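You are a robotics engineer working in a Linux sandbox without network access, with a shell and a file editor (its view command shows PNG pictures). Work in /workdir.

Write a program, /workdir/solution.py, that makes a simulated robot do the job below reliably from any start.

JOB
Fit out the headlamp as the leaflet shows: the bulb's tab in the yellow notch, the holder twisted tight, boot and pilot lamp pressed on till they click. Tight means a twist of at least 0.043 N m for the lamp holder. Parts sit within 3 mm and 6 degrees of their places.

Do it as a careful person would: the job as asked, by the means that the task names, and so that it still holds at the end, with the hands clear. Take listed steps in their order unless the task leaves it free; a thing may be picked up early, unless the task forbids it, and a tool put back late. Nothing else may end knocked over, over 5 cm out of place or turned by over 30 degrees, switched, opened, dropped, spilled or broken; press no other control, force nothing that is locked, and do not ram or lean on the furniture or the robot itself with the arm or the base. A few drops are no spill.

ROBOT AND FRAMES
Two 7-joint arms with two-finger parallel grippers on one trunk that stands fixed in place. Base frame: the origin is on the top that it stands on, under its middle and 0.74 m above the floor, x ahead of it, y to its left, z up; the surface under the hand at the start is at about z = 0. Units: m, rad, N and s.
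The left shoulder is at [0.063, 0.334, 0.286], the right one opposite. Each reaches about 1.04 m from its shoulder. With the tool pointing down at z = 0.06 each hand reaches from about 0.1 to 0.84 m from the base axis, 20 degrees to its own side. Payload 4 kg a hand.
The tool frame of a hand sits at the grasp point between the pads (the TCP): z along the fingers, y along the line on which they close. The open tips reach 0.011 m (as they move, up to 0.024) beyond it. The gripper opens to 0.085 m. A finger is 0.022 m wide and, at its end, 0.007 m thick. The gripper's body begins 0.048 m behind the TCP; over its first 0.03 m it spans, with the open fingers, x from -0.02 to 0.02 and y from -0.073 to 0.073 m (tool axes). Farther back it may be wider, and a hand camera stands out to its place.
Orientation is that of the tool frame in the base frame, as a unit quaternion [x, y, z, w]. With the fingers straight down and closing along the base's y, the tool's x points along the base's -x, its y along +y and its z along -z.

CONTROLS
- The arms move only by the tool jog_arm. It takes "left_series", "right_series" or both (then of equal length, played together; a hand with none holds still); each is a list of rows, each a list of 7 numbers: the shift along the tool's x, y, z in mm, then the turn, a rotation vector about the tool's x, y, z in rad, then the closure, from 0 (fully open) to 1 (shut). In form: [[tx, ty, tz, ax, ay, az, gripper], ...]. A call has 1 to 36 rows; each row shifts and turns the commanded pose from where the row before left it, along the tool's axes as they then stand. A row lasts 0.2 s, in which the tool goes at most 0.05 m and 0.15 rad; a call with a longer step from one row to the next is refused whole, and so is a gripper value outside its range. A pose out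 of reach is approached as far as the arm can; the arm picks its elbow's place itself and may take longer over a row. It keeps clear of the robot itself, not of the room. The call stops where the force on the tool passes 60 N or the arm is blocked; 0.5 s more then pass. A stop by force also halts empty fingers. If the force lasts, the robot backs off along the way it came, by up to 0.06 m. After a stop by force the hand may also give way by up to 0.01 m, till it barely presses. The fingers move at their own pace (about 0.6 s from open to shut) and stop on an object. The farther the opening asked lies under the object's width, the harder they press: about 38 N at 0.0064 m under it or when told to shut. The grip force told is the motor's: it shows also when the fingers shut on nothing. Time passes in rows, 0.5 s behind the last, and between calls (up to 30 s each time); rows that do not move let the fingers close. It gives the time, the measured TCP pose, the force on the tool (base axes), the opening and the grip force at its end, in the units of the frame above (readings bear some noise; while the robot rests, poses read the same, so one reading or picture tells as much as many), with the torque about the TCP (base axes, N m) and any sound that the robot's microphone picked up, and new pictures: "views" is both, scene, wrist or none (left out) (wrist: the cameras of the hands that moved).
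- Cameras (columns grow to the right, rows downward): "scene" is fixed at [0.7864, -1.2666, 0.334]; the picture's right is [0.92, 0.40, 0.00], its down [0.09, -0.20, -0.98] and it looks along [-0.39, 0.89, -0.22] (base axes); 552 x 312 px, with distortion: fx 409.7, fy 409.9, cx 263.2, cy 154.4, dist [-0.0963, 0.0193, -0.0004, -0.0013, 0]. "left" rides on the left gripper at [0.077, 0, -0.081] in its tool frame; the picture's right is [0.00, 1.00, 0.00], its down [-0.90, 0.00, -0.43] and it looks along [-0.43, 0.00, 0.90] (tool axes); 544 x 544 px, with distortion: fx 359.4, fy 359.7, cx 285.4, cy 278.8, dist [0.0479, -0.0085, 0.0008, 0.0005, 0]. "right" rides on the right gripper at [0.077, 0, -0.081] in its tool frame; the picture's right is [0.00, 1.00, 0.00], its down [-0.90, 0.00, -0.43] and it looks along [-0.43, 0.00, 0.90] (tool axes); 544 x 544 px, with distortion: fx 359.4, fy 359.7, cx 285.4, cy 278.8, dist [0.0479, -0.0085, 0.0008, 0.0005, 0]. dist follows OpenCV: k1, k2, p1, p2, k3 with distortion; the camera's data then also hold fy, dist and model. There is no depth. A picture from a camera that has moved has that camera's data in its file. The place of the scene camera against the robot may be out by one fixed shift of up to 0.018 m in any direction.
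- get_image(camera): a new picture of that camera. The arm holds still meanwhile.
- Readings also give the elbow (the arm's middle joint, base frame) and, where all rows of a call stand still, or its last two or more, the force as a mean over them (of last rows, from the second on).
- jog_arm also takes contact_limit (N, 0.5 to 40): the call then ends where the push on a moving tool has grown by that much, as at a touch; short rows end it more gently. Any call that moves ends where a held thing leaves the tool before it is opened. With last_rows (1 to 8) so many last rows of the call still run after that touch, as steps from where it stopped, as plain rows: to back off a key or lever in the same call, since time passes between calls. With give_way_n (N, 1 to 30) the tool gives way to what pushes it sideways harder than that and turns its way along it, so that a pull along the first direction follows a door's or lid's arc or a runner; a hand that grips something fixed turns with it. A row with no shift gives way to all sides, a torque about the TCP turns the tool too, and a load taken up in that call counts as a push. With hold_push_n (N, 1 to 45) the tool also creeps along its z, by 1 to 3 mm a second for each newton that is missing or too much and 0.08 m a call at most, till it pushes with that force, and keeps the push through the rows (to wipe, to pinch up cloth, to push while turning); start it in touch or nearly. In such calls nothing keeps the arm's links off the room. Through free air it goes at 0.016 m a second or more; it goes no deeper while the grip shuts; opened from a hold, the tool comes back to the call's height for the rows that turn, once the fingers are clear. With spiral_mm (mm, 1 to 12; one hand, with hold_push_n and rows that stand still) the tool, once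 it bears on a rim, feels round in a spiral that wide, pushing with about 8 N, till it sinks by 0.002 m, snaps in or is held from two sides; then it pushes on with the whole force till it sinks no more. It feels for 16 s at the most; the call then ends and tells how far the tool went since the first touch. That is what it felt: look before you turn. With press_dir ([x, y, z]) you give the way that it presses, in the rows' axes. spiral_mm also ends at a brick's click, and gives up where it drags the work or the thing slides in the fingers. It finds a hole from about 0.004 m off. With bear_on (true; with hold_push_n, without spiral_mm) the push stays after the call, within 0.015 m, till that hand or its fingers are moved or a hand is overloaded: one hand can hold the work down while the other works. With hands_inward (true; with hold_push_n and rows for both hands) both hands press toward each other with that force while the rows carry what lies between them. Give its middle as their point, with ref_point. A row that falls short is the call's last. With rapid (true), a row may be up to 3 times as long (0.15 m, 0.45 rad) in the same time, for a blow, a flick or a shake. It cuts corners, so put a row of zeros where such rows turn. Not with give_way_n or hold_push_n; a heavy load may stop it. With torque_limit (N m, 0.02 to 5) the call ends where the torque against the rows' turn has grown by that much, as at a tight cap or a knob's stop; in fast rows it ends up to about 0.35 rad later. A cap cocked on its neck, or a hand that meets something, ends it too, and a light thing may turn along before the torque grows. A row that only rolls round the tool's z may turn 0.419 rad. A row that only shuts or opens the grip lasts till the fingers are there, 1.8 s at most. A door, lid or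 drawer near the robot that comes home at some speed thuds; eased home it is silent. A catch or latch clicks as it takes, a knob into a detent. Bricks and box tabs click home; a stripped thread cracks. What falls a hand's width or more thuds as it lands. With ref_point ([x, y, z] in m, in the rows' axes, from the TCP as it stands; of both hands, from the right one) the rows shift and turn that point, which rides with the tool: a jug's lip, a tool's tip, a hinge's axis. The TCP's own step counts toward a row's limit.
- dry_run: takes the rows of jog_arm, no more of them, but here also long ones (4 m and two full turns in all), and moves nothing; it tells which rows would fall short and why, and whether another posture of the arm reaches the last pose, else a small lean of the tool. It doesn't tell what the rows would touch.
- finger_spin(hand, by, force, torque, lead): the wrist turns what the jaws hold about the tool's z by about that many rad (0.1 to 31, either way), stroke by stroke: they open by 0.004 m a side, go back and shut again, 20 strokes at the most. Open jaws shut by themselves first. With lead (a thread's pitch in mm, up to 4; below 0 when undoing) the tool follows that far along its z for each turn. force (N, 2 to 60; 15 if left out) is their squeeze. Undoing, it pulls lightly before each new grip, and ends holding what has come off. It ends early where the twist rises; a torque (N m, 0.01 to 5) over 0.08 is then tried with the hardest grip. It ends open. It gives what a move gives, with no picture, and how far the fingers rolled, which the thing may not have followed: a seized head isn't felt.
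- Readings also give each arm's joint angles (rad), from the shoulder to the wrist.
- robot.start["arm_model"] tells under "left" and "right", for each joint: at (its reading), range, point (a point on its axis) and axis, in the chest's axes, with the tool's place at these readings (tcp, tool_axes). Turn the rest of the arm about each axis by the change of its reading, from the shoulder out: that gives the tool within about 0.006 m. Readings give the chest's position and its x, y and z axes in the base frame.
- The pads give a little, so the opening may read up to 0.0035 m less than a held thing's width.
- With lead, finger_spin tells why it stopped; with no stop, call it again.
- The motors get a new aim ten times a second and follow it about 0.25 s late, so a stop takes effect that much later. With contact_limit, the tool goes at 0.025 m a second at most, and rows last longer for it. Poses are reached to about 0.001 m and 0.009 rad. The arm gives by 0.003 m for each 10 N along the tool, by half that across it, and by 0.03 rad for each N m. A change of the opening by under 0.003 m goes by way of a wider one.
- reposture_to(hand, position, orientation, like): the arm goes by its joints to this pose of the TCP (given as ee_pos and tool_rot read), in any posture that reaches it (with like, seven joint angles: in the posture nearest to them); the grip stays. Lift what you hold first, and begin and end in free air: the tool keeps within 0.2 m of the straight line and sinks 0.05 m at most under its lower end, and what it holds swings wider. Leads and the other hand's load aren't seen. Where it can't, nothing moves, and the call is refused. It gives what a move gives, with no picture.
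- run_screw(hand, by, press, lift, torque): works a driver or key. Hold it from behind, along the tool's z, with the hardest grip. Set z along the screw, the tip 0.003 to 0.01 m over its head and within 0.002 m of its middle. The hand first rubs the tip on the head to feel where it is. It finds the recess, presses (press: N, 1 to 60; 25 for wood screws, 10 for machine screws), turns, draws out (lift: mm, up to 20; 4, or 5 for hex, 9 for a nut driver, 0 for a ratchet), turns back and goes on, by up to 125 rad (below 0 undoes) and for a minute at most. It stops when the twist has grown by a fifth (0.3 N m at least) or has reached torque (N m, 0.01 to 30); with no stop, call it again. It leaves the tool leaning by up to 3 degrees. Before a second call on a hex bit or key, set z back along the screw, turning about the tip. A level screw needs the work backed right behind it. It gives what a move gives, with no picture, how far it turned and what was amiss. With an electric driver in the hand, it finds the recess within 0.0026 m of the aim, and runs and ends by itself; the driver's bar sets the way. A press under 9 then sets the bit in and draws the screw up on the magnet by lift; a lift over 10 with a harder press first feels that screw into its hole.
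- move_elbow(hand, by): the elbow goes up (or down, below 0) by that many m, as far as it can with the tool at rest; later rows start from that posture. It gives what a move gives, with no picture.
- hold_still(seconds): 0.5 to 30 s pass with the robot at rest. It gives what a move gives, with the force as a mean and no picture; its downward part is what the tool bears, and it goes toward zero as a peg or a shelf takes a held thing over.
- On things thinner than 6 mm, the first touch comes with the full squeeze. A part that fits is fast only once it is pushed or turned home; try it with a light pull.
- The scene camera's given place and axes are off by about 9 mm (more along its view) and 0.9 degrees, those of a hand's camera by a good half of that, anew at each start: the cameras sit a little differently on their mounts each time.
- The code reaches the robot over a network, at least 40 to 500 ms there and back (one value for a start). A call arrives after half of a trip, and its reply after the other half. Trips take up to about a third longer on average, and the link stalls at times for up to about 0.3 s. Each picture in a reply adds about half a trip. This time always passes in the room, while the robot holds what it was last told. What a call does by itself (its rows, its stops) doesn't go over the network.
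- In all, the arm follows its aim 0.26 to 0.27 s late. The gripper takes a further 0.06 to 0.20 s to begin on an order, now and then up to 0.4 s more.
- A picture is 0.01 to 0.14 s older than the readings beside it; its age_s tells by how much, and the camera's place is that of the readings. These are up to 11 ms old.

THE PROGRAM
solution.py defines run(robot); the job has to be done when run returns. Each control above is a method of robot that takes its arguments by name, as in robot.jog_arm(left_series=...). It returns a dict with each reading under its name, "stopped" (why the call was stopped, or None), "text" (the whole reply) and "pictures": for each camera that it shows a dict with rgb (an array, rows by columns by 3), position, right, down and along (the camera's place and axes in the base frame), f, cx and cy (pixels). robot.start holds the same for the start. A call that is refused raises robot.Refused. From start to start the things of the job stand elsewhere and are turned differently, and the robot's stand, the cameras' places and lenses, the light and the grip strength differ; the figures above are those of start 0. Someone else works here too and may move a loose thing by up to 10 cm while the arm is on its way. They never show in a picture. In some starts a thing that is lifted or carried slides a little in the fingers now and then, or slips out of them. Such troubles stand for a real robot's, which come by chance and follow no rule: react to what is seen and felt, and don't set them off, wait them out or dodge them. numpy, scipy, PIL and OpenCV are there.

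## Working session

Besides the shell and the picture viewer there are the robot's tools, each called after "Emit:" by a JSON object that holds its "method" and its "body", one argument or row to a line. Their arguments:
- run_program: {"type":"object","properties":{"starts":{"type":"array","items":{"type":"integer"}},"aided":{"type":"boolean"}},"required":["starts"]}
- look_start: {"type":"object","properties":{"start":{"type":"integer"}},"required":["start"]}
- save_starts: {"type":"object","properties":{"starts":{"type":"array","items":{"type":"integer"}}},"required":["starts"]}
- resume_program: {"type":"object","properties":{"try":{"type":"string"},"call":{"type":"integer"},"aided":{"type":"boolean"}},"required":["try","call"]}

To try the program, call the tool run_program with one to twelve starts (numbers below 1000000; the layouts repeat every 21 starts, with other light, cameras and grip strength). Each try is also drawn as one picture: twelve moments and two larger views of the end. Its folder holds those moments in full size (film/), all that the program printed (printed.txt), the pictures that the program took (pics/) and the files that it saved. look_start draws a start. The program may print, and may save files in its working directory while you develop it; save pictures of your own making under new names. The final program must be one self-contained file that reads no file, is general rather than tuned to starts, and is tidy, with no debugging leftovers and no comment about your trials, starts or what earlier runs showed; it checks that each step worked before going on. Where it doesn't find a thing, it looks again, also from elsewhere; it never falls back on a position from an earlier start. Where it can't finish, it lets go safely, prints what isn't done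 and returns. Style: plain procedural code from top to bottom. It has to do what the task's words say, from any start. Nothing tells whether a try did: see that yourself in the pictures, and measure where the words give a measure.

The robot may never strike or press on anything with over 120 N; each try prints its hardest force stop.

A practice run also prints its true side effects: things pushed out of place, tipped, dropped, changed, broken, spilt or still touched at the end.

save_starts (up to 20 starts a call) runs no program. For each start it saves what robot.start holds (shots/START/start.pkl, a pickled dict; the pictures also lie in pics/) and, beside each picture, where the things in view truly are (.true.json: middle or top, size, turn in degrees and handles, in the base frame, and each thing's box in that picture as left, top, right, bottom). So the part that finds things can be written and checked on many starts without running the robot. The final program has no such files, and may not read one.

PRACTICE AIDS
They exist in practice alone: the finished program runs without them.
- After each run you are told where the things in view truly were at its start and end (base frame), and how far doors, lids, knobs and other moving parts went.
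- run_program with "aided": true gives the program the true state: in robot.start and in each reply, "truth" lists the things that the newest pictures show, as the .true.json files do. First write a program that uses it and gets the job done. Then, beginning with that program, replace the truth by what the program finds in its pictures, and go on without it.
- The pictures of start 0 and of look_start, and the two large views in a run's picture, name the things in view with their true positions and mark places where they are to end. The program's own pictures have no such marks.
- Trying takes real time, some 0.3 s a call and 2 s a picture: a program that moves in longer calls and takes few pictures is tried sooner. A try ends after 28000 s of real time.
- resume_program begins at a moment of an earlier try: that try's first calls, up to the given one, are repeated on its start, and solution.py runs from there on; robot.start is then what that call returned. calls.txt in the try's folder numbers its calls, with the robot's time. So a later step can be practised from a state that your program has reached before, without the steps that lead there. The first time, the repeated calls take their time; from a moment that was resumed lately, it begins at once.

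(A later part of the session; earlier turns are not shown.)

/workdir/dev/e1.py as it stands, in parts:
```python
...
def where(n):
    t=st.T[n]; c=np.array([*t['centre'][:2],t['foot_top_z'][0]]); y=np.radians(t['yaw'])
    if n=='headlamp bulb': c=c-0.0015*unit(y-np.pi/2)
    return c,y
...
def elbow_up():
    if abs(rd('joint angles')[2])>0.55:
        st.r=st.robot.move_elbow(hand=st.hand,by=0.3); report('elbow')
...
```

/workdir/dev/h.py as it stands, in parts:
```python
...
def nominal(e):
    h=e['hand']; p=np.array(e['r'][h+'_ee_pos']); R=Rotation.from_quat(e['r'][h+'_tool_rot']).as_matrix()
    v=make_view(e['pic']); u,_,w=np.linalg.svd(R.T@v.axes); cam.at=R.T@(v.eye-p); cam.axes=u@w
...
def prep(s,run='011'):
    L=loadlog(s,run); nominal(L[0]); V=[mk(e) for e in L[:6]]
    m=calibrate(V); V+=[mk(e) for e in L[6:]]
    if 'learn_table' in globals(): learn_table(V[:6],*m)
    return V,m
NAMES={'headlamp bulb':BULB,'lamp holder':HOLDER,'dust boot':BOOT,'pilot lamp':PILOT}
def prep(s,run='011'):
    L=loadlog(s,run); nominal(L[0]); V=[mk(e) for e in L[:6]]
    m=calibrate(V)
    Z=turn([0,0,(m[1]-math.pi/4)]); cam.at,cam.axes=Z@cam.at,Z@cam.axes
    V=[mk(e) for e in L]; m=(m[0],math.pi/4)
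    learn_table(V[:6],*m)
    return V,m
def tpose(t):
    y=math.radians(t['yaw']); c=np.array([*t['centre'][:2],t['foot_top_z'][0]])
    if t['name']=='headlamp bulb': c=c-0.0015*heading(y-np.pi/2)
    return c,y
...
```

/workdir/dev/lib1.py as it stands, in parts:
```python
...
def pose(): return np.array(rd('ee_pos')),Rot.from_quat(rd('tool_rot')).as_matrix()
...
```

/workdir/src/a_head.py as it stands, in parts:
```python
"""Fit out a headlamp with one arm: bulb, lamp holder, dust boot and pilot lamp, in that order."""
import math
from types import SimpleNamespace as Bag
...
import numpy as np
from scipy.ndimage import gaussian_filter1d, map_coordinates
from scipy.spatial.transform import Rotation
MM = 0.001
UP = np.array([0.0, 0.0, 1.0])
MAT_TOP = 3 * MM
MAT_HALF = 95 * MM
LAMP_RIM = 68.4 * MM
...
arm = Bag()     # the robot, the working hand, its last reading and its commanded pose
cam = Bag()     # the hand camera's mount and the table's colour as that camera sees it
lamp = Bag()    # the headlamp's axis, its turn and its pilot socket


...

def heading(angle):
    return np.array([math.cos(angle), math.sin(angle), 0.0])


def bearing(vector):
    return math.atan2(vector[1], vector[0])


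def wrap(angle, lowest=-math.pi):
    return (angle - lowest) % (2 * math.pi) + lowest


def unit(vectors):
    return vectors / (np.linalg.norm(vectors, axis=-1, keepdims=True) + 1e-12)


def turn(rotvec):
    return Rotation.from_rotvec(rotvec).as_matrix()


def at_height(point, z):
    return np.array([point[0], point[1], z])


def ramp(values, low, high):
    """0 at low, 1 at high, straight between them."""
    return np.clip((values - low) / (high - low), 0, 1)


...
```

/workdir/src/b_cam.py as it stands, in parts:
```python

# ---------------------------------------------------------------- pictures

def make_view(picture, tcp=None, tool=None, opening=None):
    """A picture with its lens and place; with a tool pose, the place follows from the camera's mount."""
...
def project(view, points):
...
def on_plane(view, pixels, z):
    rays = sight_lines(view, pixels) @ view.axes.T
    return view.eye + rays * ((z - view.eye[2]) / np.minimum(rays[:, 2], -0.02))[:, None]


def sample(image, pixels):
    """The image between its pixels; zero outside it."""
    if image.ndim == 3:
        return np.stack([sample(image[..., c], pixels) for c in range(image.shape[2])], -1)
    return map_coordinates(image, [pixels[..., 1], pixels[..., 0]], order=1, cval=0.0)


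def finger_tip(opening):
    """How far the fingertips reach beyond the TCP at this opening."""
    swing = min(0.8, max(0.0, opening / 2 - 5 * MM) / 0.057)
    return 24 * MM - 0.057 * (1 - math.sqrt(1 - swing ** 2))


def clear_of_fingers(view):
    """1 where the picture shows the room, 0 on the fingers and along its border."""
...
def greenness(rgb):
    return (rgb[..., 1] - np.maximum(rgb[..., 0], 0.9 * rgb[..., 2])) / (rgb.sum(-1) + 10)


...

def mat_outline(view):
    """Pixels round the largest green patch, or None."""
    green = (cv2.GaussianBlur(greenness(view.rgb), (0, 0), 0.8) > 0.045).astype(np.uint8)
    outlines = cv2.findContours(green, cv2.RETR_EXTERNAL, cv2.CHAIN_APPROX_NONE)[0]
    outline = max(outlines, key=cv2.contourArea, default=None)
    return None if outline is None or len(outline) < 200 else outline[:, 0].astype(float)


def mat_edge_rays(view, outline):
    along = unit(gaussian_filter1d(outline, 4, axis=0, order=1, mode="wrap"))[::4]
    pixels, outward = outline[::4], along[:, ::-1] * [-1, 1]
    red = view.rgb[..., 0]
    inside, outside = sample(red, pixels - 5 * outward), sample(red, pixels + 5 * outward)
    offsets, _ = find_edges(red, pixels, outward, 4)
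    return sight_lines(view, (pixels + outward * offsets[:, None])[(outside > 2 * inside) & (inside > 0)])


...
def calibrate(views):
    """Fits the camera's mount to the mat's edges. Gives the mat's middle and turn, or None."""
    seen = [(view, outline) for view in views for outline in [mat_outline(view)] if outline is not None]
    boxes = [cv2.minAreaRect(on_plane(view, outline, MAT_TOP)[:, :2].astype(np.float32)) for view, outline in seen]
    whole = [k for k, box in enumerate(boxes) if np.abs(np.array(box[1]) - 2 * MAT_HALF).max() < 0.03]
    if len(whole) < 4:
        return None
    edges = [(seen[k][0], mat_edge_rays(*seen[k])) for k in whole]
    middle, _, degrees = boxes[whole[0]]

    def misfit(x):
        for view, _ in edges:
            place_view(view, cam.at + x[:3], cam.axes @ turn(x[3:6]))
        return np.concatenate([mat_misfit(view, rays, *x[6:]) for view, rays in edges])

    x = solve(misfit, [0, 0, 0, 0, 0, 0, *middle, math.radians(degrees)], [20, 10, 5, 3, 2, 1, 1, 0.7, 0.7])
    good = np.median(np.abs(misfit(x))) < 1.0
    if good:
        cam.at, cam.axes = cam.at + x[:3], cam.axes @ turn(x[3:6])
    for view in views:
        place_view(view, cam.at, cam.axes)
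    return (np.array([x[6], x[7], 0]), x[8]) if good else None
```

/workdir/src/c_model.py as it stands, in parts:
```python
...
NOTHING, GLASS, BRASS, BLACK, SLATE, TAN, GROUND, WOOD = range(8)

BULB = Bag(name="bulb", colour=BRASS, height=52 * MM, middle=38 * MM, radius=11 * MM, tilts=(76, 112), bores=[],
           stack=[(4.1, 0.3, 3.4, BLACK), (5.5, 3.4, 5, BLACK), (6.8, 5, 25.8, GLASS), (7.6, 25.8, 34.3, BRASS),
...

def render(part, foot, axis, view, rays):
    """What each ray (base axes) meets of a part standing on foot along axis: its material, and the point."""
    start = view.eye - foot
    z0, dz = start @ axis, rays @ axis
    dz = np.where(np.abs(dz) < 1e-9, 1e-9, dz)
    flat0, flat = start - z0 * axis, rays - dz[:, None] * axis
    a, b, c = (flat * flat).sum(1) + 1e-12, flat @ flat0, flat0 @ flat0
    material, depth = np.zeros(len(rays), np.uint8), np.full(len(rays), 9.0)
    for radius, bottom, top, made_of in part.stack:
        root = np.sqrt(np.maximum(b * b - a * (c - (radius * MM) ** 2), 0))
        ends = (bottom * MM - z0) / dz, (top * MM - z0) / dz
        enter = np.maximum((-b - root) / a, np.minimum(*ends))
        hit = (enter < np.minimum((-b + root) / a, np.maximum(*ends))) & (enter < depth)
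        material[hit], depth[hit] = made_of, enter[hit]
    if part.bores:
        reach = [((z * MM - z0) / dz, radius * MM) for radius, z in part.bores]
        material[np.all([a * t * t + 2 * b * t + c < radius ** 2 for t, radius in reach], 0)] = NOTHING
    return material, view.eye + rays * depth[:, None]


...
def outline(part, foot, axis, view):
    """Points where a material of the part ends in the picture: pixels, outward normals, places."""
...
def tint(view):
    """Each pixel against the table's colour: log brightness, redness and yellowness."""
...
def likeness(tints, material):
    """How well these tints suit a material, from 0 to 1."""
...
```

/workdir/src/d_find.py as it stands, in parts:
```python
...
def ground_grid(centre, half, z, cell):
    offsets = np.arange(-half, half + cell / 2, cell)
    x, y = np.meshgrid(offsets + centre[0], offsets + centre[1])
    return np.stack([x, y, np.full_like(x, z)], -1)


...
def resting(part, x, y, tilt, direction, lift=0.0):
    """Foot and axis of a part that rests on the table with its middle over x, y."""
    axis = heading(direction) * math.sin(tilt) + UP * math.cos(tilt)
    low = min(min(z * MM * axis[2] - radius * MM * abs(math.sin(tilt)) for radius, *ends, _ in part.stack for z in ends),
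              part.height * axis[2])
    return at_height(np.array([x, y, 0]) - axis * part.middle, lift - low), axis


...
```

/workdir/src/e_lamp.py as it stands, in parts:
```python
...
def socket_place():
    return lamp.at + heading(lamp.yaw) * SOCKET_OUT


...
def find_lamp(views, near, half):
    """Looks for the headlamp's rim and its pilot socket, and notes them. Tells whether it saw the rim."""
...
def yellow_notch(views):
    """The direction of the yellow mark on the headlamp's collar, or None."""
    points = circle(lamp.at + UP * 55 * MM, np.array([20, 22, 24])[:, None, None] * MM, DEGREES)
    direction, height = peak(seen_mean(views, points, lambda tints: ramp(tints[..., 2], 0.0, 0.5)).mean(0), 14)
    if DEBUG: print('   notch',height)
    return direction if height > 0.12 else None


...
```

View /workdir/tmp/a.png

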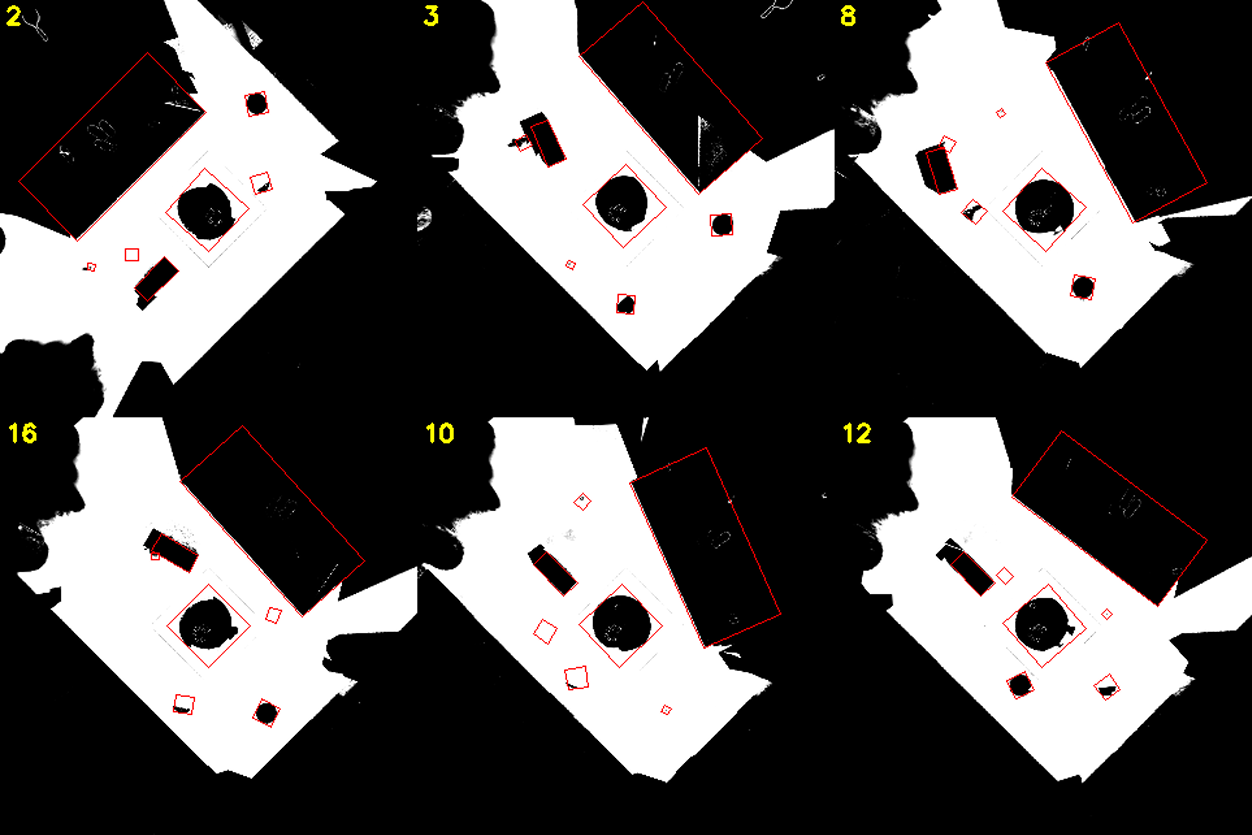

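```bash
cd /workdir; python - <<'E'
s=open('src/a_head.py').read()
s=s.replace("from scipy.ndimage import gaussian_filter1d, map_coordinates","from scipy.ndimage import distance_transform_edt, gaussian_filter1d, map_coordinates")
s=s.replace("lamp = Bag()    # the headlamp's axis, its turn and its pilot socket\n","lamp = Bag()    # the headlamp's axis, the direction of its pilot socket and that of its yellow notch\ntable = Bag()   # the mat's middle and a map of where the table is bare\n")
s=s.replace('''def turn(rotvec):''','''def dot(a, b):
    return (a * b).sum(-1)


def apart(a, b):
    """The level distance between points."""
    return np.linalg.norm((a - b)[..., :2], axis=-1)


def turn(rotvec):''')
s=s.replace('''def heading(angle):
    return np.array([math.cos(angle), math.sin(angle), 0.0])''','''def heading(angle):
    return np.stack([np.cos(angle), np.sin(angle), np.zeros_like(angle, float)], -1)''')
open('src/a_head.py','w').write(s)

s=open('src/b_cam.py').read()
a=s.index('def mat_outline'); b=s.index('def mat_edge_rays')
s=s[:a]+'''def find_mat(view):
    """The green patch that has the mat's size: its outline in pixels, its middle and its turn; or None."""
    green = (cv2.GaussianBlur(greenness(view.rgb), (0, 0), 0.8) > 0.045).astype(np.uint8)
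    for line in cv2.findContours(green, cv2.RETR_EXTERNAL, cv2.CHAIN_APPROX_NONE)[0]:
        if len(line) > 60:
            middle, size, degrees = cv2.minAreaRect(on_plane(view, line[:, 0], MAT_TOP)[:, :2].astype(np.float32))
            if np.abs(np.array(size) - 2 * MAT_HALF).max() < 0.035:
                return Bag(line=line[:, 0].astype(float), middle=at_height(middle, 0), yaw=math.radians(degrees))
    return None


'''+s[b:]
s=s.replace('def mat_edge_rays(view, outline):\n    along = unit(gaussian_filter1d(outline,','def mat_edge_rays(view, line):\n    along = unit(gaussian_filter1d(line,').replace('pixels, outward = outline[::4]','pixels, outward = line[::4]')
a=s.index('    seen = [(view, outline)'); b=s.index('    def misfit(x):\n        for view, _ in edges')
s=s[:a]+'''    seen = [(view, mat) for view in views if (mat := find_mat(view))]
    if len(seen) < 4:
        return None
    edges, first = [(view, mat_edge_rays(view, mat.line)) for view, mat in seen], seen[0][1]

'''+s[b:]
s=s.replace("*middle, math.radians(degrees)], [20","*first.middle[:2], first.yaw], [20")
open('src/b_cam.py','w').write(s)

s=open('src/c_model.py').read()
a=s.index('BULB = Bag'); b=s.index('def render')
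s=s[:a]+'''# Heights are from a part's foot, the end that goes in first. In stack (radius, bottom, top, material), bores (radius,
# height) and grips (width, bottom, top) they are in mm. The first grip is the one for fitting.
#   sunk: pieces of the stack that the headlamp hides    tilts: degrees at which it can lie
#   slack: degrees from which it drops back on its foot  steepest: the hand's largest lean in fitting it
#   opening: of the fingers round it                     tips: the fingertips' lowest place in fitting it
#   entry, seat, home: its foot's height above the table just clear of the headlamp, pushed in, and finished
BULB = Bag(
    name="bulb", colour=BRASS, height=52 * MM, middle=38 * MM, radius=11 * MM, bores=[], sunk=4,
    stack=[(4.1, 0.3, 3.4, BLACK), (5.5, 3.4, 5, BLACK), (6.8, 5, 25.8, GLASS), (7.6, 25.8, 34.3, BRASS),
           (13.5, 34.3, 35.2, BRASS), (7.2, 35.2, 49.8, BRASS), (7.2, 49.8, 50.5, BLACK), (6.4, 50.5, 51.6, BLACK)],
    tilts=(76, 112), slack=0, steepest=65, grips=[(14.7, 39, 50), (15.2, 24, 32)], opening=42 * MM, tips=38.5 * MM,
    entry=74 * MM, seat=33 * MM, home=33 * MM, push=4)
HOLDER = Bag(
    name="lamp holder", colour=SLATE, height=40 * MM, middle=12 * MM, radius=20 * MM, bores=[], sunk=0,
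    stack=[(20.25, 0.5, 12.6, SLATE), (13, 12.6, 28.2, SLATE), (13, 28.2, 30.7, BLACK)],
    tilts=(110, 90), slack=25, steepest=30, grips=[(26.7, 16.5, 30), (40.5, 1, 12)], opening=56 * MM, tips=15.5 * MM,
    entry=89 * MM, seat=62 * MM, home=59 * MM, push=7)
BOOT = Bag(
    name="dust boot", colour=BLACK, height=30 * MM, middle=14 * MM, radius=24 * MM, sunk=0,
    bores=[(20.5, 0), (14, 30), (14, 26)],
    stack=[(24.1, 0.5, 17.5, BLACK), (23, 17.5, 21, BLACK), (20, 21, 25.8, BLACK), (17, 25.8, 30.6, BLACK)],
    tilts=(90, 115), slack=25, steepest=30, grips=[(48, 6, 17)], opening=68 * MM, tips=5 * MM,
    entry=103 * MM, seat=55 * MM, home=55 * MM, push=12)
PILOT = Bag(
    name="pilot lamp", colour=TAN, height=37 * MM, middle=25 * MM, radius=9 * MM, bores=[], sunk=2,
    stack=[(4.6, 1, 10.5, GLASS), (5.1, 10.5, 16.4, TAN), (8.35, 16.4, 19.6, TAN), (7.45, 19.6, 35.4, TAN),
           (6.35, 35.4, 37.1, TAN)],
    tilts=(90,), slack=0, steepest=60, grips=[(16, 23, 35)], opening=34 * MM, tips=19.5 * MM,
    entry=67 * MM, seat=45 * MM, home=45 * MM, push=11)
PARTS = (BULB, HOLDER, BOOT, PILOT)


'''+s[b:]
open('src/c_model.py','w').write(s)
E
cat > src/f_arm.py <<'E'

# ---------------------------------------------------------------- what the arm can reach, and the room for the hand

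DOWN = np.diag([-1.0, 1.0, -1.0])
UPPER_ARM, FOREARM, HAND = 0.4208, 0.3143, 0.3095
TRAVEL = 0.16
CELL = 3 * MM


def orient(yaw, lean=0.0):
    """Tool axes with the fingers down and closing level. A lean above 0 raises the camera's side."""
    return Rotation.from_euler("ZY", np.stack(np.broadcast_arrays(yaw, lean), -1)).as_matrix() @ DOWN


def yaw_of(tool):
    return bearing(tool[:, 1]) - math.pi / 2


def easy_yaw(point):
    """The yaw at which the wrist is in the middle of its range over this point."""
    return bearing(arm.shoulder - point)


def posture(tcp, tool):
    """With the elbow up: how strained the arm is (0 at ease, 1 at a limit), and the roll of its last joint."""
    reach = tcp - HAND * tool[..., 2] - arm.shoulder
    distance, out = np.linalg.norm(reach, axis=-1), unit(reach)
    hinge = unit(np.cross(UP, out))
    rise = np.arccos(np.clip((UPPER_ARM ** 2 + distance ** 2 - FOREARM ** 2) / (2 * UPPER_ARM * distance), -1, 1))
    forearm = unit(reach - UPPER_ARM * (out * np.cos(rise)[..., None] + np.cross(out, hinge) * np.sin(rise)[..., None]))
    wrist = unit(np.cross(forearm, tool[..., 2]))
    bend, swivel = np.arccos(np.clip([dot(forearm, tool[..., 2]), dot(wrist, hinge)], -1, 1))
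    roll = np.arctan2(dot(wrist, tool[..., 0]), -dot(wrist, tool[..., 1]))
    limits = [(distance, 0.31, 0.255), (distance, 0.67, 0.725), (bend, 1.7, 2.0), (bend, 0.5, 0.1), (swivel, 1.3, 2.2),
              (np.abs(roll), 1.7, 2.75)]
    return np.max([np.maximum((value - easy) / (hard - easy), 0) for value, easy, hard in limits], 0), roll


def note_ground(views):
    """Adds what the views show as bare table or mat to the map."""
    for view in views:
        tints = tint(view)
        not_paper = np.maximum(ramp(tints[..., 2] + 0.07 * tints[..., 0], -0.035, -0.02), ramp(tints[..., 1], -0.15, -0.25))
        bare = sample(likeness(tints, GROUND) * not_paper * clear_of_fingers(view), project(view, table.grid))
        table.bare |= (bare > 0.5) & (unit(table.grid - view.eye) @ view.axes[:, 2] > 0.55)
    note_bare(lamp.at, LAMP_RIM + 4 * MM)


def note_bare(centre, radius):
    """Takes a thing that is known by its shape off the map, and works out how deep each cell lies within other things."""
    table.bare |= apart(table.grid, centre) < radius
    bare, square = table.bare.astype(np.uint8), np.ones((3, 3), np.uint8)
    bare = cv2.morphologyEx(cv2.morphologyEx(bare, cv2.MORPH_OPEN, square), cv2.MORPH_CLOSE, square)
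    patches = cv2.connectedComponents(bare)[1]
    bare = patches == np.bincount(patches[bare > 0]).argmax()
    table.depth = (distance_transform_edt(~bare) - distance_transform_edt(bare)) * CELL


def intrusion(points, work):
    """How deep the points lie within the things round the place of work; below 0 where they are clear.
    A thing on the map is taken as low, or as leaning back from its edge like the leaflet."""
    cells, z = np.clip((points - table.grid[0, 0])[..., :2] / CELL, 0, len(table.grid) - 1), points[..., 2]
    depth = sample(table.depth, cells) - np.where(z > 55 * MM, z / 2, 0)
    posts = [(lamp.at, LAMP_RIM, 0.02), (lamp.at, 0.05, 0.04), (lamp.at, 0.025, 0.1), (socket_place(), 0.01, 0.062),
             (arm.shoulder, 0.06, 0.4)] + [(part.place, 0.025, part.height) for part in PARTS if part.place is not None]
    for centre, radius, top in posts:
        if apart(centre, work) > 0.02:
            depth = np.maximum(depth, np.minimum(radius - apart(points, centre), top - z))
    return depth


def hand_points(opening):
    """Points on the outside of the hand, in the tool frame, and the room that each should have."""
    gap, tip = opening / 2, finger_tip(opening)
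    fingers = [(x, gap + y, tip + z) for y, z, half in ((0, 0, 11 * MM), (7 * MM, 0, 11 * MM), (13 * MM, -12 * MM, 8 * MM),
                                                        (20 * MM, -38 * MM, 11 * MM)) for x in (-half, 0, half)]
    body = [(x, y, -0.048) for x in (-0.02, 0.02) for y in (0, gap + 0.03)]
    fittings = [(0.1, 0.015, -0.075), (0.1, 0.015, -0.11), (0.06, 0, -0.075), (0.09, 0.015, -0.15), (-0.06, 0.015, -0.085)]
    wrist = [(x, y, z) for x, y in ((0.045, 0), (0, 0.045), (-0.045, 0)) for z in (-0.08, -0.15, -0.23, -0.31)]
    points = np.array(fingers + body + fittings + wrist)
    room = np.where(np.arange(len(points)) < len(fingers), 7 * MM, 15 * MM)
    return np.concatenate([points, points * [1, -1, 1]]), np.concatenate([room, room])


def crowding(tcp, tool, opening, work):
    """0 where the hand has room, 1 where it touches a thing or the table."""
    points, room = hand_points(opening)
    points = tcp[..., None, :] + points @ np.swapaxes(tool, -1, -2)
    low = np.where(room > 10 * MM, 3 * MM - points[..., 2], -1)
    return np.maximum(np.maximum(intrusion(points, work), low) / room + 1, 0).max(-1)


def awkwardness(tcp, tool, opening, work):
    """The cost of coming down on these poses from the travel height."""
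    strain = np.maximum(posture(tcp, tool)[0], posture(tcp * [1, 1, 0] + UP * TRAVEL, tool)[0])
    crowded = crowding(tcp, tool, opening, work)
    lean = np.arccos(np.clip(-tool[..., 2, 2], -1, 1))
    return 2 * strain ** 2 + 20 * (strain > 1) + 1.5 * np.minimum(crowded, 3) ** 2 + 5 * (crowded > 1) + 1.5 * lean ** 2


# ---------------------------------------------------------------- moving the arm

STILL = [0.0] * 6


def reading(name):
    return arm.reply[f"{arm.hand}_{name}"]


def note(reply):
    arm.reply = reply
    arm.tcp, arm.tool = np.array(reading("ee_pos")), Rotation.from_quat(reading("tool_rot")).as_matrix()
    arm.aim = arm.tcp, arm.tool


def jog(rows, **options):
    """Plays rows of shift and turn with the grip as it is. Gives why they were stopped, or None."""
    note(arm.robot.jog_arm(**{f"{arm.hand}_series": [[*map(float, row), arm.closure] for row in rows]}, **options))
    return arm.reply["stopped"]


def path(start, tcp, tool, step):
    """Places and axes along a straight line; the hand turns the way round that its wrist allows."""
    swing = wrap(yaw_of(tool) - yaw_of(arm.aim[1]))
    if abs(swing) > 0.1:
        roll = reading("joint angles")[6] * (1 if arm.hand == "right" else -1)
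        swing = wrap(swing, posture(tcp, tool)[1] - roll + wrap(easy_yaw(tcp) - easy_yaw(start)) - math.pi)
    lean = Rotation.from_matrix(arm.aim[1].T @ turn(-swing * UP) @ tool).as_rotvec()
    count = math.ceil(max(1, np.linalg.norm(tcp - start) / step, (abs(swing) + np.linalg.norm(lean)) / 0.14))
    shares = np.linspace(0, 1, count + 1)[:, None]
    return start + shares * (tcp - start), turn(shares * swing * UP) @ arm.aim[1] @ turn(shares * lean)


def move(tcp, tool=None, step=0.04, **options):
    """Goes to a pose. Tells whether it arrived."""
    tool = arm.aim[1] if tool is None else tool
    places, axes = path(arm.aim[0], tcp, tool, step)
    rows = [[*(axes[k].T @ (places[k + 1] - places[k]) / MM), *Rotation.from_matrix(axes[k].T @ axes[k + 1]).as_rotvec()]
            for k in range(len(places) - 1)]
    if any(jog(rows[k:k + 36], **options) for k in range(0, len(rows), 36)):
        return False
    miss = np.linalg.norm(arm.tcp - tcp)
    if miss < 3 * MM:
        arm.aim = (arm.tcp + tcp) / 2, tool
    return miss < 10 * MM


def rise(height=TRAVEL):
    return arm.tcp[2] > height - 0.01 or move(at_height(arm.tcp, height))


def travel(tcp, tool):
    """Goes up and then across to above a pose, high enough to pass over everything on the way."""
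    for height in np.arange(TRAVEL, 0.33, 0.04):
        places, axes = path(at_height(arm.tcp, height), at_height(tcp, height), tool, 0.03)
        if crowding(places, axes, reading("opening"), tcp).max() < 1:
            break
    return rise(height) and move(at_height(tcp, height), tool)


def set_opening(width):
    """Sets the opening for the next rows."""
    arm.closure = float(np.clip(1 - width / 0.085, 0, 1))


def fingers(width):
    aim = arm.aim
    set_opening(width)
    if not jog([STILL]):
        arm.aim = aim


def raise_elbow():
    if abs(reading("joint angles")[2]) > 0.55:
        note(arm.robot.move_elbow(hand=arm.hand, by=0.3))


def look():
    picture = arm.robot.get_image(camera=arm.hand)["pictures"][arm.hand]
    return make_view(picture, arm.tcp, arm.tool, reading("opening"))
E
cat > src/g_plan.py <<'E'

# ---------------------------------------------------------------- choosing how to take a part, and where to

YAWS = np.radians(np.arange(0, 360, 10))
LEANS = np.radians([0, 8, -8, 16, -16, 24, -24, 30, -30, 36, -36, 45, -45, 55, -55, 62])


def tilt_of(pose):
    return math.acos(np.clip(pose.axis[2], -1, 1))


def middle_of(part, pose):
    return pose.foot + pose.axis * part.middle


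def station(part):
    return socket_place() if part is PILOT else lamp.at


def wanted_turn(part):
    """Where the bulb's tab and the holder's red terminal are to point as they go in."""
    return lamp.yaw + lamp.notch if part in (BULB, HOLDER) else None


def foot_height(part, tilt):
    return resting(part, 0, 0, abs(tilt), 0)[0][2]


def pad_place(part, grip, slant, floors, aside):
    """The part's foot and axis in the tool frame where the pads hold the longest stretch of it, or None.
    slant is the part's tilt against the tool; floors are (the tool's lean, the pads' least height over the foot)."""
    width, bottom, top = np.array(grip) * MM
    tip, axis = finger_tip(width), np.array([-math.sin(slant), 0, -math.cos(slant)])
    x, depth = (values.ravel() for values in np.meshgrid(np.arange(-14, 15) * MM, np.arange(-4, 22, 0.5) * MM))
    feet = np.column_stack([x, 0 * x, tip - depth]) - axis * (bottom + top) / 2
    line = feet[:, None] + np.linspace(bottom, top, 23)[:, None] * axis
    stretch = (top - bottom) * ((np.abs(line[..., 0]) < 10 * MM) & (line[..., 2] < tip)).mean(1)
    rim = [(across, 0, tip) for across in np.linspace(-11 * MM, 11 * MM, 7)]
    rim += [(side * 11 * MM, 0, tip - back) for side in (-1, 1) for back in np.linspace(0, 0.036, 10)]
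    pad = np.array(rim) - feet[:, None]
    along, off = pad @ axis, np.abs(np.cross(axis, pad)[..., 1])
    for radius, low, high, _ in part.stack:
        if radius * MM > width / 2 + 1.2 * MM:
            stretch[((off < radius * MM) & (along > (low - 2.5) * MM) & (along < (high + 2.5) * MM)).any(1)] = 0
    for lean, least in floors:
        stretch[(pad @ [math.sin(lean), 0, -math.cos(lean)] < least).any(1)] = 0
    best = np.argmax(stretch - 0.2 * np.abs(x - aside) - 0.05 * depth)
    if stretch[best] < 4 * MM:
        return None
    return Bag(foot=feet[best], axis=axis, width=width, stretch=stretch[best], turn=None)


def free_spots(near):
    """Roomy places on the bare table within easy reach."""
    grid, spots = table.grid[::4, ::4] + UP * 0.01, []
    score = np.minimum(-intrusion(grid, near), 0.08) - 0.1 * apart(grid, near)
    score[(np.abs(apart(grid, arm.shoulder) - 0.45) > 0.15) | (apart(grid, table.mat) < 1.7 * MAT_HALF)] = -1
    for _ in range(6):
        spots.append(at_height(grid[np.unravel_index(score.argmax(), score.shape)], 0))
        score[apart(grid, spots[-1]) < 0.07] = -1
    return spots


def endings(part, tilt):
    """What to do with a part that has this tilt: (on the headlamp, its new tilt, the price of the detour)."""
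    if tilt < 0.5:
        return [(True, 0.0, 0)]
    lying = [(False, math.radians(rest), 7 + rest / 90) for rest in part.tilts if math.radians(rest) < tilt + 0.15]
    standing = [(False, math.radians(rest), (5 if part is BULB else 2) + rest / 30) for rest in {0, part.slack}]
    return [(True, 0.0, 0)] + standing + lying


def lamp_costs(part, held, lean, yaws):
    tools = orient(yaws, lean)
    return awkwardness(station(part) + UP * part.seat - tools @ held.foot, tools, part.opening, station(part))


def table_goal(part, held, lean, spots):
    """The easiest of these places to put the part down with this lean: the cost, the spot and the yaw."""
    tools, options = orient(YAWS, lean), []
    axes = tools @ held.axis
    tilt = math.acos(np.clip(axes[0, 2], -1, 1))
    for spot in spots:
        feet = (spot - axes * part.middle) * [1, 1, 0] + UP * foot_height(part, tilt)
        costs = awkwardness(feet - tools @ held.foot, tools, part.opening, spot)
        if tilt > 1:
            next_tools = orient(np.arctan2(-axes[:, 1], -axes[:, 0]), -0.5)
            costs += awkwardness(spot + UP * 0.03 + 0 * feet, next_tools, part.opening, spot)
        options.append((costs.min(), spot, YAWS[costs.argmin()]))
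    return min(options, key=lambda option: option[0])


def holds(part, pose):
    """All ways to hold the part: the yaws, the lean, the part in the hand, the ending with its lean, and a price."""
    tilt, direction = tilt_of(pose), bearing(pose.axis)
    if tilt < 0.5:
        sides = [(YAWS, 0.0)]
    elif tilt > 2.6:
        sides = [(YAWS, math.pi), (YAWS, -math.pi)]
    else:
        sides = [(np.array([direction]), tilt), (np.array([direction + math.pi]), -tilt)]
    for (yaws, signed), lean, (on_lamp, new_tilt, price) in itertools.product(sides, LEANS, endings(part, tilt)):
        slant = signed - lean
        new_lean = math.copysign(new_tilt, signed) - slant
        if abs(new_lean) > math.radians(part.steepest if on_lamp else 65) + 0.01:
            continue
        floors = [(lean, 2.5 * MM - foot_height(part, signed)),
                  (new_lean, part.tips if on_lamp else 2.5 * MM - foot_height(part, new_tilt))]
        for grip in part.grips[:1] if on_lamp or tilt < 2.6 else part.grips:
            for aside in (0, -5 * MM, 5 * MM) if abs(slant) < 0.5 else (0,):
                if held := pad_place(part, grip, slant, floors, aside):
                    yield yaws, lean, held, on_lamp, new_lean, price + 60 * abs(aside) + 150 * max(0, 10 * MM - held.stretch)


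def choose_grasp(part, pose):
    """The best way to take the part and to put it on the headlamp or, where it can't go there yet, on the table."""
    middle, best = middle_of(part, pose), None
    spots = free_spots(middle) if tilt_of(pose) > 0.5 else []
    for yaws, lean, held, on_lamp, new_lean, price in holds(part, pose):
        tools = orient(yaws, lean)
        tcps = middle - tools @ middle_of(part, held)
        costs = price + awkwardness(tcps, tools, part.opening, middle)
        costs += sum(10 * (apart(tcps, tcp) < 0.02) * (np.abs(wrap(2 * (yaws - yaw))) < 0.8) for tcp, yaw in part.blocked)
        if best and costs.min() > best.cost:
            continue
        if on_lamp:
            free = lamp_costs(part, held, new_lean, YAWS) + {BULB.name: 4, HOLDER.name: 1.5}.get(part.name, 0)
            goal_costs, goal_yaws = np.full(len(yaws), free.min()), np.full(len(yaws), YAWS[free.argmin()])
            spot, aligned = None, np.zeros(len(yaws), bool)
            if pose.turn is not None:
                turned = yaws + wanted_turn(part) - pose.turn
                turned_costs = lamp_costs(part, held, new_lean, turned)
                aligned = turned_costs < goal_costs
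                goal_costs, goal_yaws = np.minimum(turned_costs, goal_costs), np.where(aligned, turned, goal_yaws)
        else:
            goal_costs, spot, goal_yaw = table_goal(part, held, new_lean, spots)
            goal_yaws, aligned = np.full(len(yaws), goal_yaw), np.zeros(len(yaws), bool)
        k = np.argmin(costs + goal_costs)
        if best is None or (costs + goal_costs)[k] < best.cost:
            best = Bag(cost=(costs + goal_costs)[k], tool=tools[k], held=held, spot=spot, aligned=aligned[k],
                       new_tool=orient(goal_yaws[k], new_lean))
    return best
E
sed -i 's/^import math$/import itertools\nimport math/' src/a_head.py
cat > dev/t_plan.py <<'E'
exec(open('/workdir/dev/h.py').read())
def setup(s):
    V,m=prep(s); lamp.__dict__.clear(); find_lamp(V[:6],m[0],0.12); lamp.notch=wrap(yellow_notch(V[:6])-lamp.yaw)
    arm.shoulder=np.array([0.06,0.33*np.sign(m[0][1]),0.286]); table.mat=m[0]; table.grid=ground_grid(m[0],0.48,0,CELL); table.bare=np.zeros(table.grid.shape[:2],bool)
    note_ground(V[:6]+[v for v in V if v.name.endswith('look1')]); T={}
    for v in V[:6]: T.update(v.T)
    for n,p in NAMES.items(): p.place=np.array(T[n]['centre']); p.blocked=[]
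    return V,T
def lean_of(R): return np.degrees(np.arctan2(R[2,0],-R[2,2]))
def show(part,pose,tag=''):
    t0=time.time(); g=choose_grasp(part,pose); mid=middle_of(part,pose)
    if g is None: print('  ',part.name,tag,None); return
    goal=station(part) if g.spot is None else g.spot
    print('  %-11s %s r%.0f cost %.1f roll %4.0f lean %3.0f -> %s roll %4.0f lean %3.0f al %d stretch %.1f foot %s w%.0f t %.1f'%(part.name,tag,apart(mid,arm.shoulder)*1000,g.cost,np.degrees(wrap(yaw_of(g.tool)-easy_yaw(mid))),lean_of(g.tool),'lamp' if g.spot is None else 'r%.0f tilt %.0f'%(apart(g.spot,arm.shoulder)*1000,np.degrees(np.arccos(np.clip((g.new_tool@g.held.axis)[2],-1,1)))),np.degrees(wrap(yaw_of(g.new_tool)-easy_yaw(goal))),lean_of(g.new_tool),g.aligned,g.held.stretch*1000,np.round(g.held.foot[::2]*1000),g.held.width*1000,time.time()-t0))
    return g
if __name__=='__main__' and len(sys.argv)>1:
  for s in map(int,sys.argv[1].split(',')):
    V,T=setup(s); print(s)
    for n,part in NAMES.items():
        c,y=tpose(T[n]); pose=Bag(foot=c,axis=UP,turn={'bulb':y-np.pi/2,'lamp holder':y+np.pi/2}.get(part.name))
        if T[n]['tilt']>10:
            f,a=resting(part,0.228,-0.356,np.radians(76),np.radians(207)); pose=Bag(foot=f,axis=a,turn=None)
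        part.place=middle_of(part,pose)
        for z in (0.2,0.5,0.8): note_bare(pose.foot+pose.axis*part.height*z,part.radius+0.004)
        show(part,pose)
E
python dev/t_plan.py 2,3,4,7,8,11,16
```

```text
2
  bulb         r337 cost 0.0 roll  -84 lean   0 -> lamp roll   40 lean   0 al 1 stretch 11.0 foot [ 0. 63.] w15 t 0.2
  lamp holder  r647 cost 0.0 roll   58 lean   0 -> lamp roll  -86 lean   0 al 1 stretch 13.5 foot [ 0. 40.] w27 t 0.1
  dust boot    r698 cost 0.1 roll    3 lean   8 -> lamp roll   22 lean   8 al 0 stretch 10.5 foot [-2. 27.] w48 t 0.1
  pilot lamp   r250 cost 0.1 roll    4 lean  -8 -> lamp roll   19 lean  -8 al 0 stretch 12.0 foot [ 4. 47.] w16 t 0.2
3
  bulb         r170 cost 9.4 roll   36 lean -30 -> r321 tilt 76 roll  -78 lean -30 al 0 stretch 7.7 foot [51. 10.] w15 t 0.5
  lamp holder  r571 cost 0.0 roll  -96 lean   0 -> lamp roll   20 lean   0 al 1 stretch 13.5 foot [ 0. 40.] w27 t 0.1
  dust boot    r669 cost 0.1 roll  -12 lean   8 -> lamp roll  -68 lean   8 al 0 stretch 10.5 foot [-2. 27.] w48 t 0.1
  pilot lamp   r415 cost 0.0 roll  -44 lean   0 -> lamp roll  -46 lean   0 al 0 stretch 12.0 foot [ 0. 46.] w16 t 0.2
4
  bulb         r343 cost 0.0 roll  -81 lean   0 -> lamp roll   61 lean   0 al 1 stretch 11.0 foot [ 0. 63.] w15 t 0.2
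  lamp holder  r585 cost 0.0 roll   10 lean   0 -> lamp roll  -85 lean   0 al 1 stretch 13.5 foot [ 0. 40.] w27 t 0.2
  dust boot    r721 cost 0.2 roll   -8 lean  16 -> lamp roll  -57 lean  16 al 0 stretch 11.0 foot [-10.  26.] w48 t 0.2
  pilot lamp   r309 cost 0.1 roll  -39 lean  -8 -> lamp roll   -5 lean  -8 al 0 stretch 12.0 foot [ 4. 47.] w16 t 0.2
7
  bulb         r189 cost 0.5 roll   12 lean -24 -> lamp roll   83 lean -24 al 1 stretch 10.0 foot [25. 60.] w15 t 0.2
  lamp holder  r634 cost 0.0 roll  -59 lean   0 -> lamp roll    6 lean   0 al 1 stretch 13.5 foot [ 0. 40.] w27 t 0.1
  dust boot    r712 cost 0.2 roll   -7 lean  16 -> lamp roll  -57 lean  16 al 0 stretch 11.0 foot [-10.  26.] w48 t 0.1
  pilot lamp   r272 cost 0.1 roll   -3 lean  -8 -> lamp roll   -5 lean  -8 al 0 stretch 12.0 foot [ 4. 47.] w16 t 0.2
8
  bulb         r193 cost 0.5 roll   37 lean -24 -> lamp roll  -50 lean -24 al 1 stretch 10.0 foot [25. 60.] w15 t 0.2
  lamp holder  r312 cost 0.1 roll   35 lean  -8 -> lamp roll  -69 lean  -8 al 1 stretch 12.9 foot [ 5. 40.] w27 t 0.2
  dust boot    r617 cost 0.0 roll  -95 lean   0 -> lamp roll  -67 lean   0 al 0 stretch 11.0 foot [ 0. 26.] w48 t 0.1
  pilot lamp   r321 cost 0.1 roll  -39 lean  -8 -> lamp roll   -5 lean  -8 al 0 stretch 12.0 foot [ 4. 47.] w16 t 0.2
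11
  bulb         r401 cost 0.0 roll   45 lean   0 -> lamp roll  -92 lean   0 al 1 stretch 11.0 foot [ 0. 63.] w15 t 0.2
  lamp holder  r603 cost 0.0 roll  -91 lean   0 -> lamp roll   10 lean   0 al 1 stretch 13.5 foot [ 0. 40.] w27 t 0.1
  dust boot    r696 cost 0.1 roll    3 lean   8 -> lamp roll  -68 lean   8 al 0 stretch 10.5 foot [-2. 27.] w48 t 0.1
  pilot lamp   r202 cost 0.5 roll  -45 lean -24 -> lamp roll  -45 lean -24 al 0 stretch 12.0 foot [12. 45.] w16 t 0.2
16
  bulb         r582 cost 0.0 roll  -75 lean   0 -> lamp roll   86 lean   0 al 1 stretch 11.0 foot [ 0. 63.] w15 t 0.2
  lamp holder  r502 cost 0.0 roll  -35 lean   0 -> lamp roll  -94 lean   0 al 1 stretch 13.5 foot [ 0. 40.] w27 t 0.2
  dust boot    r662 cost 0.1 roll  -56 lean   8 -> lamp roll  -67 lean   8 al 0 stretch 10.5 foot [-2. 27.] w48 t 0.1
  pilot lamp   r291 cost 8.5 roll   62 lean  -8 -> lamp roll   -5 lean  -8 al 0 stretch 12.0 foot [ 9. 47.] w16 t 0.2
```

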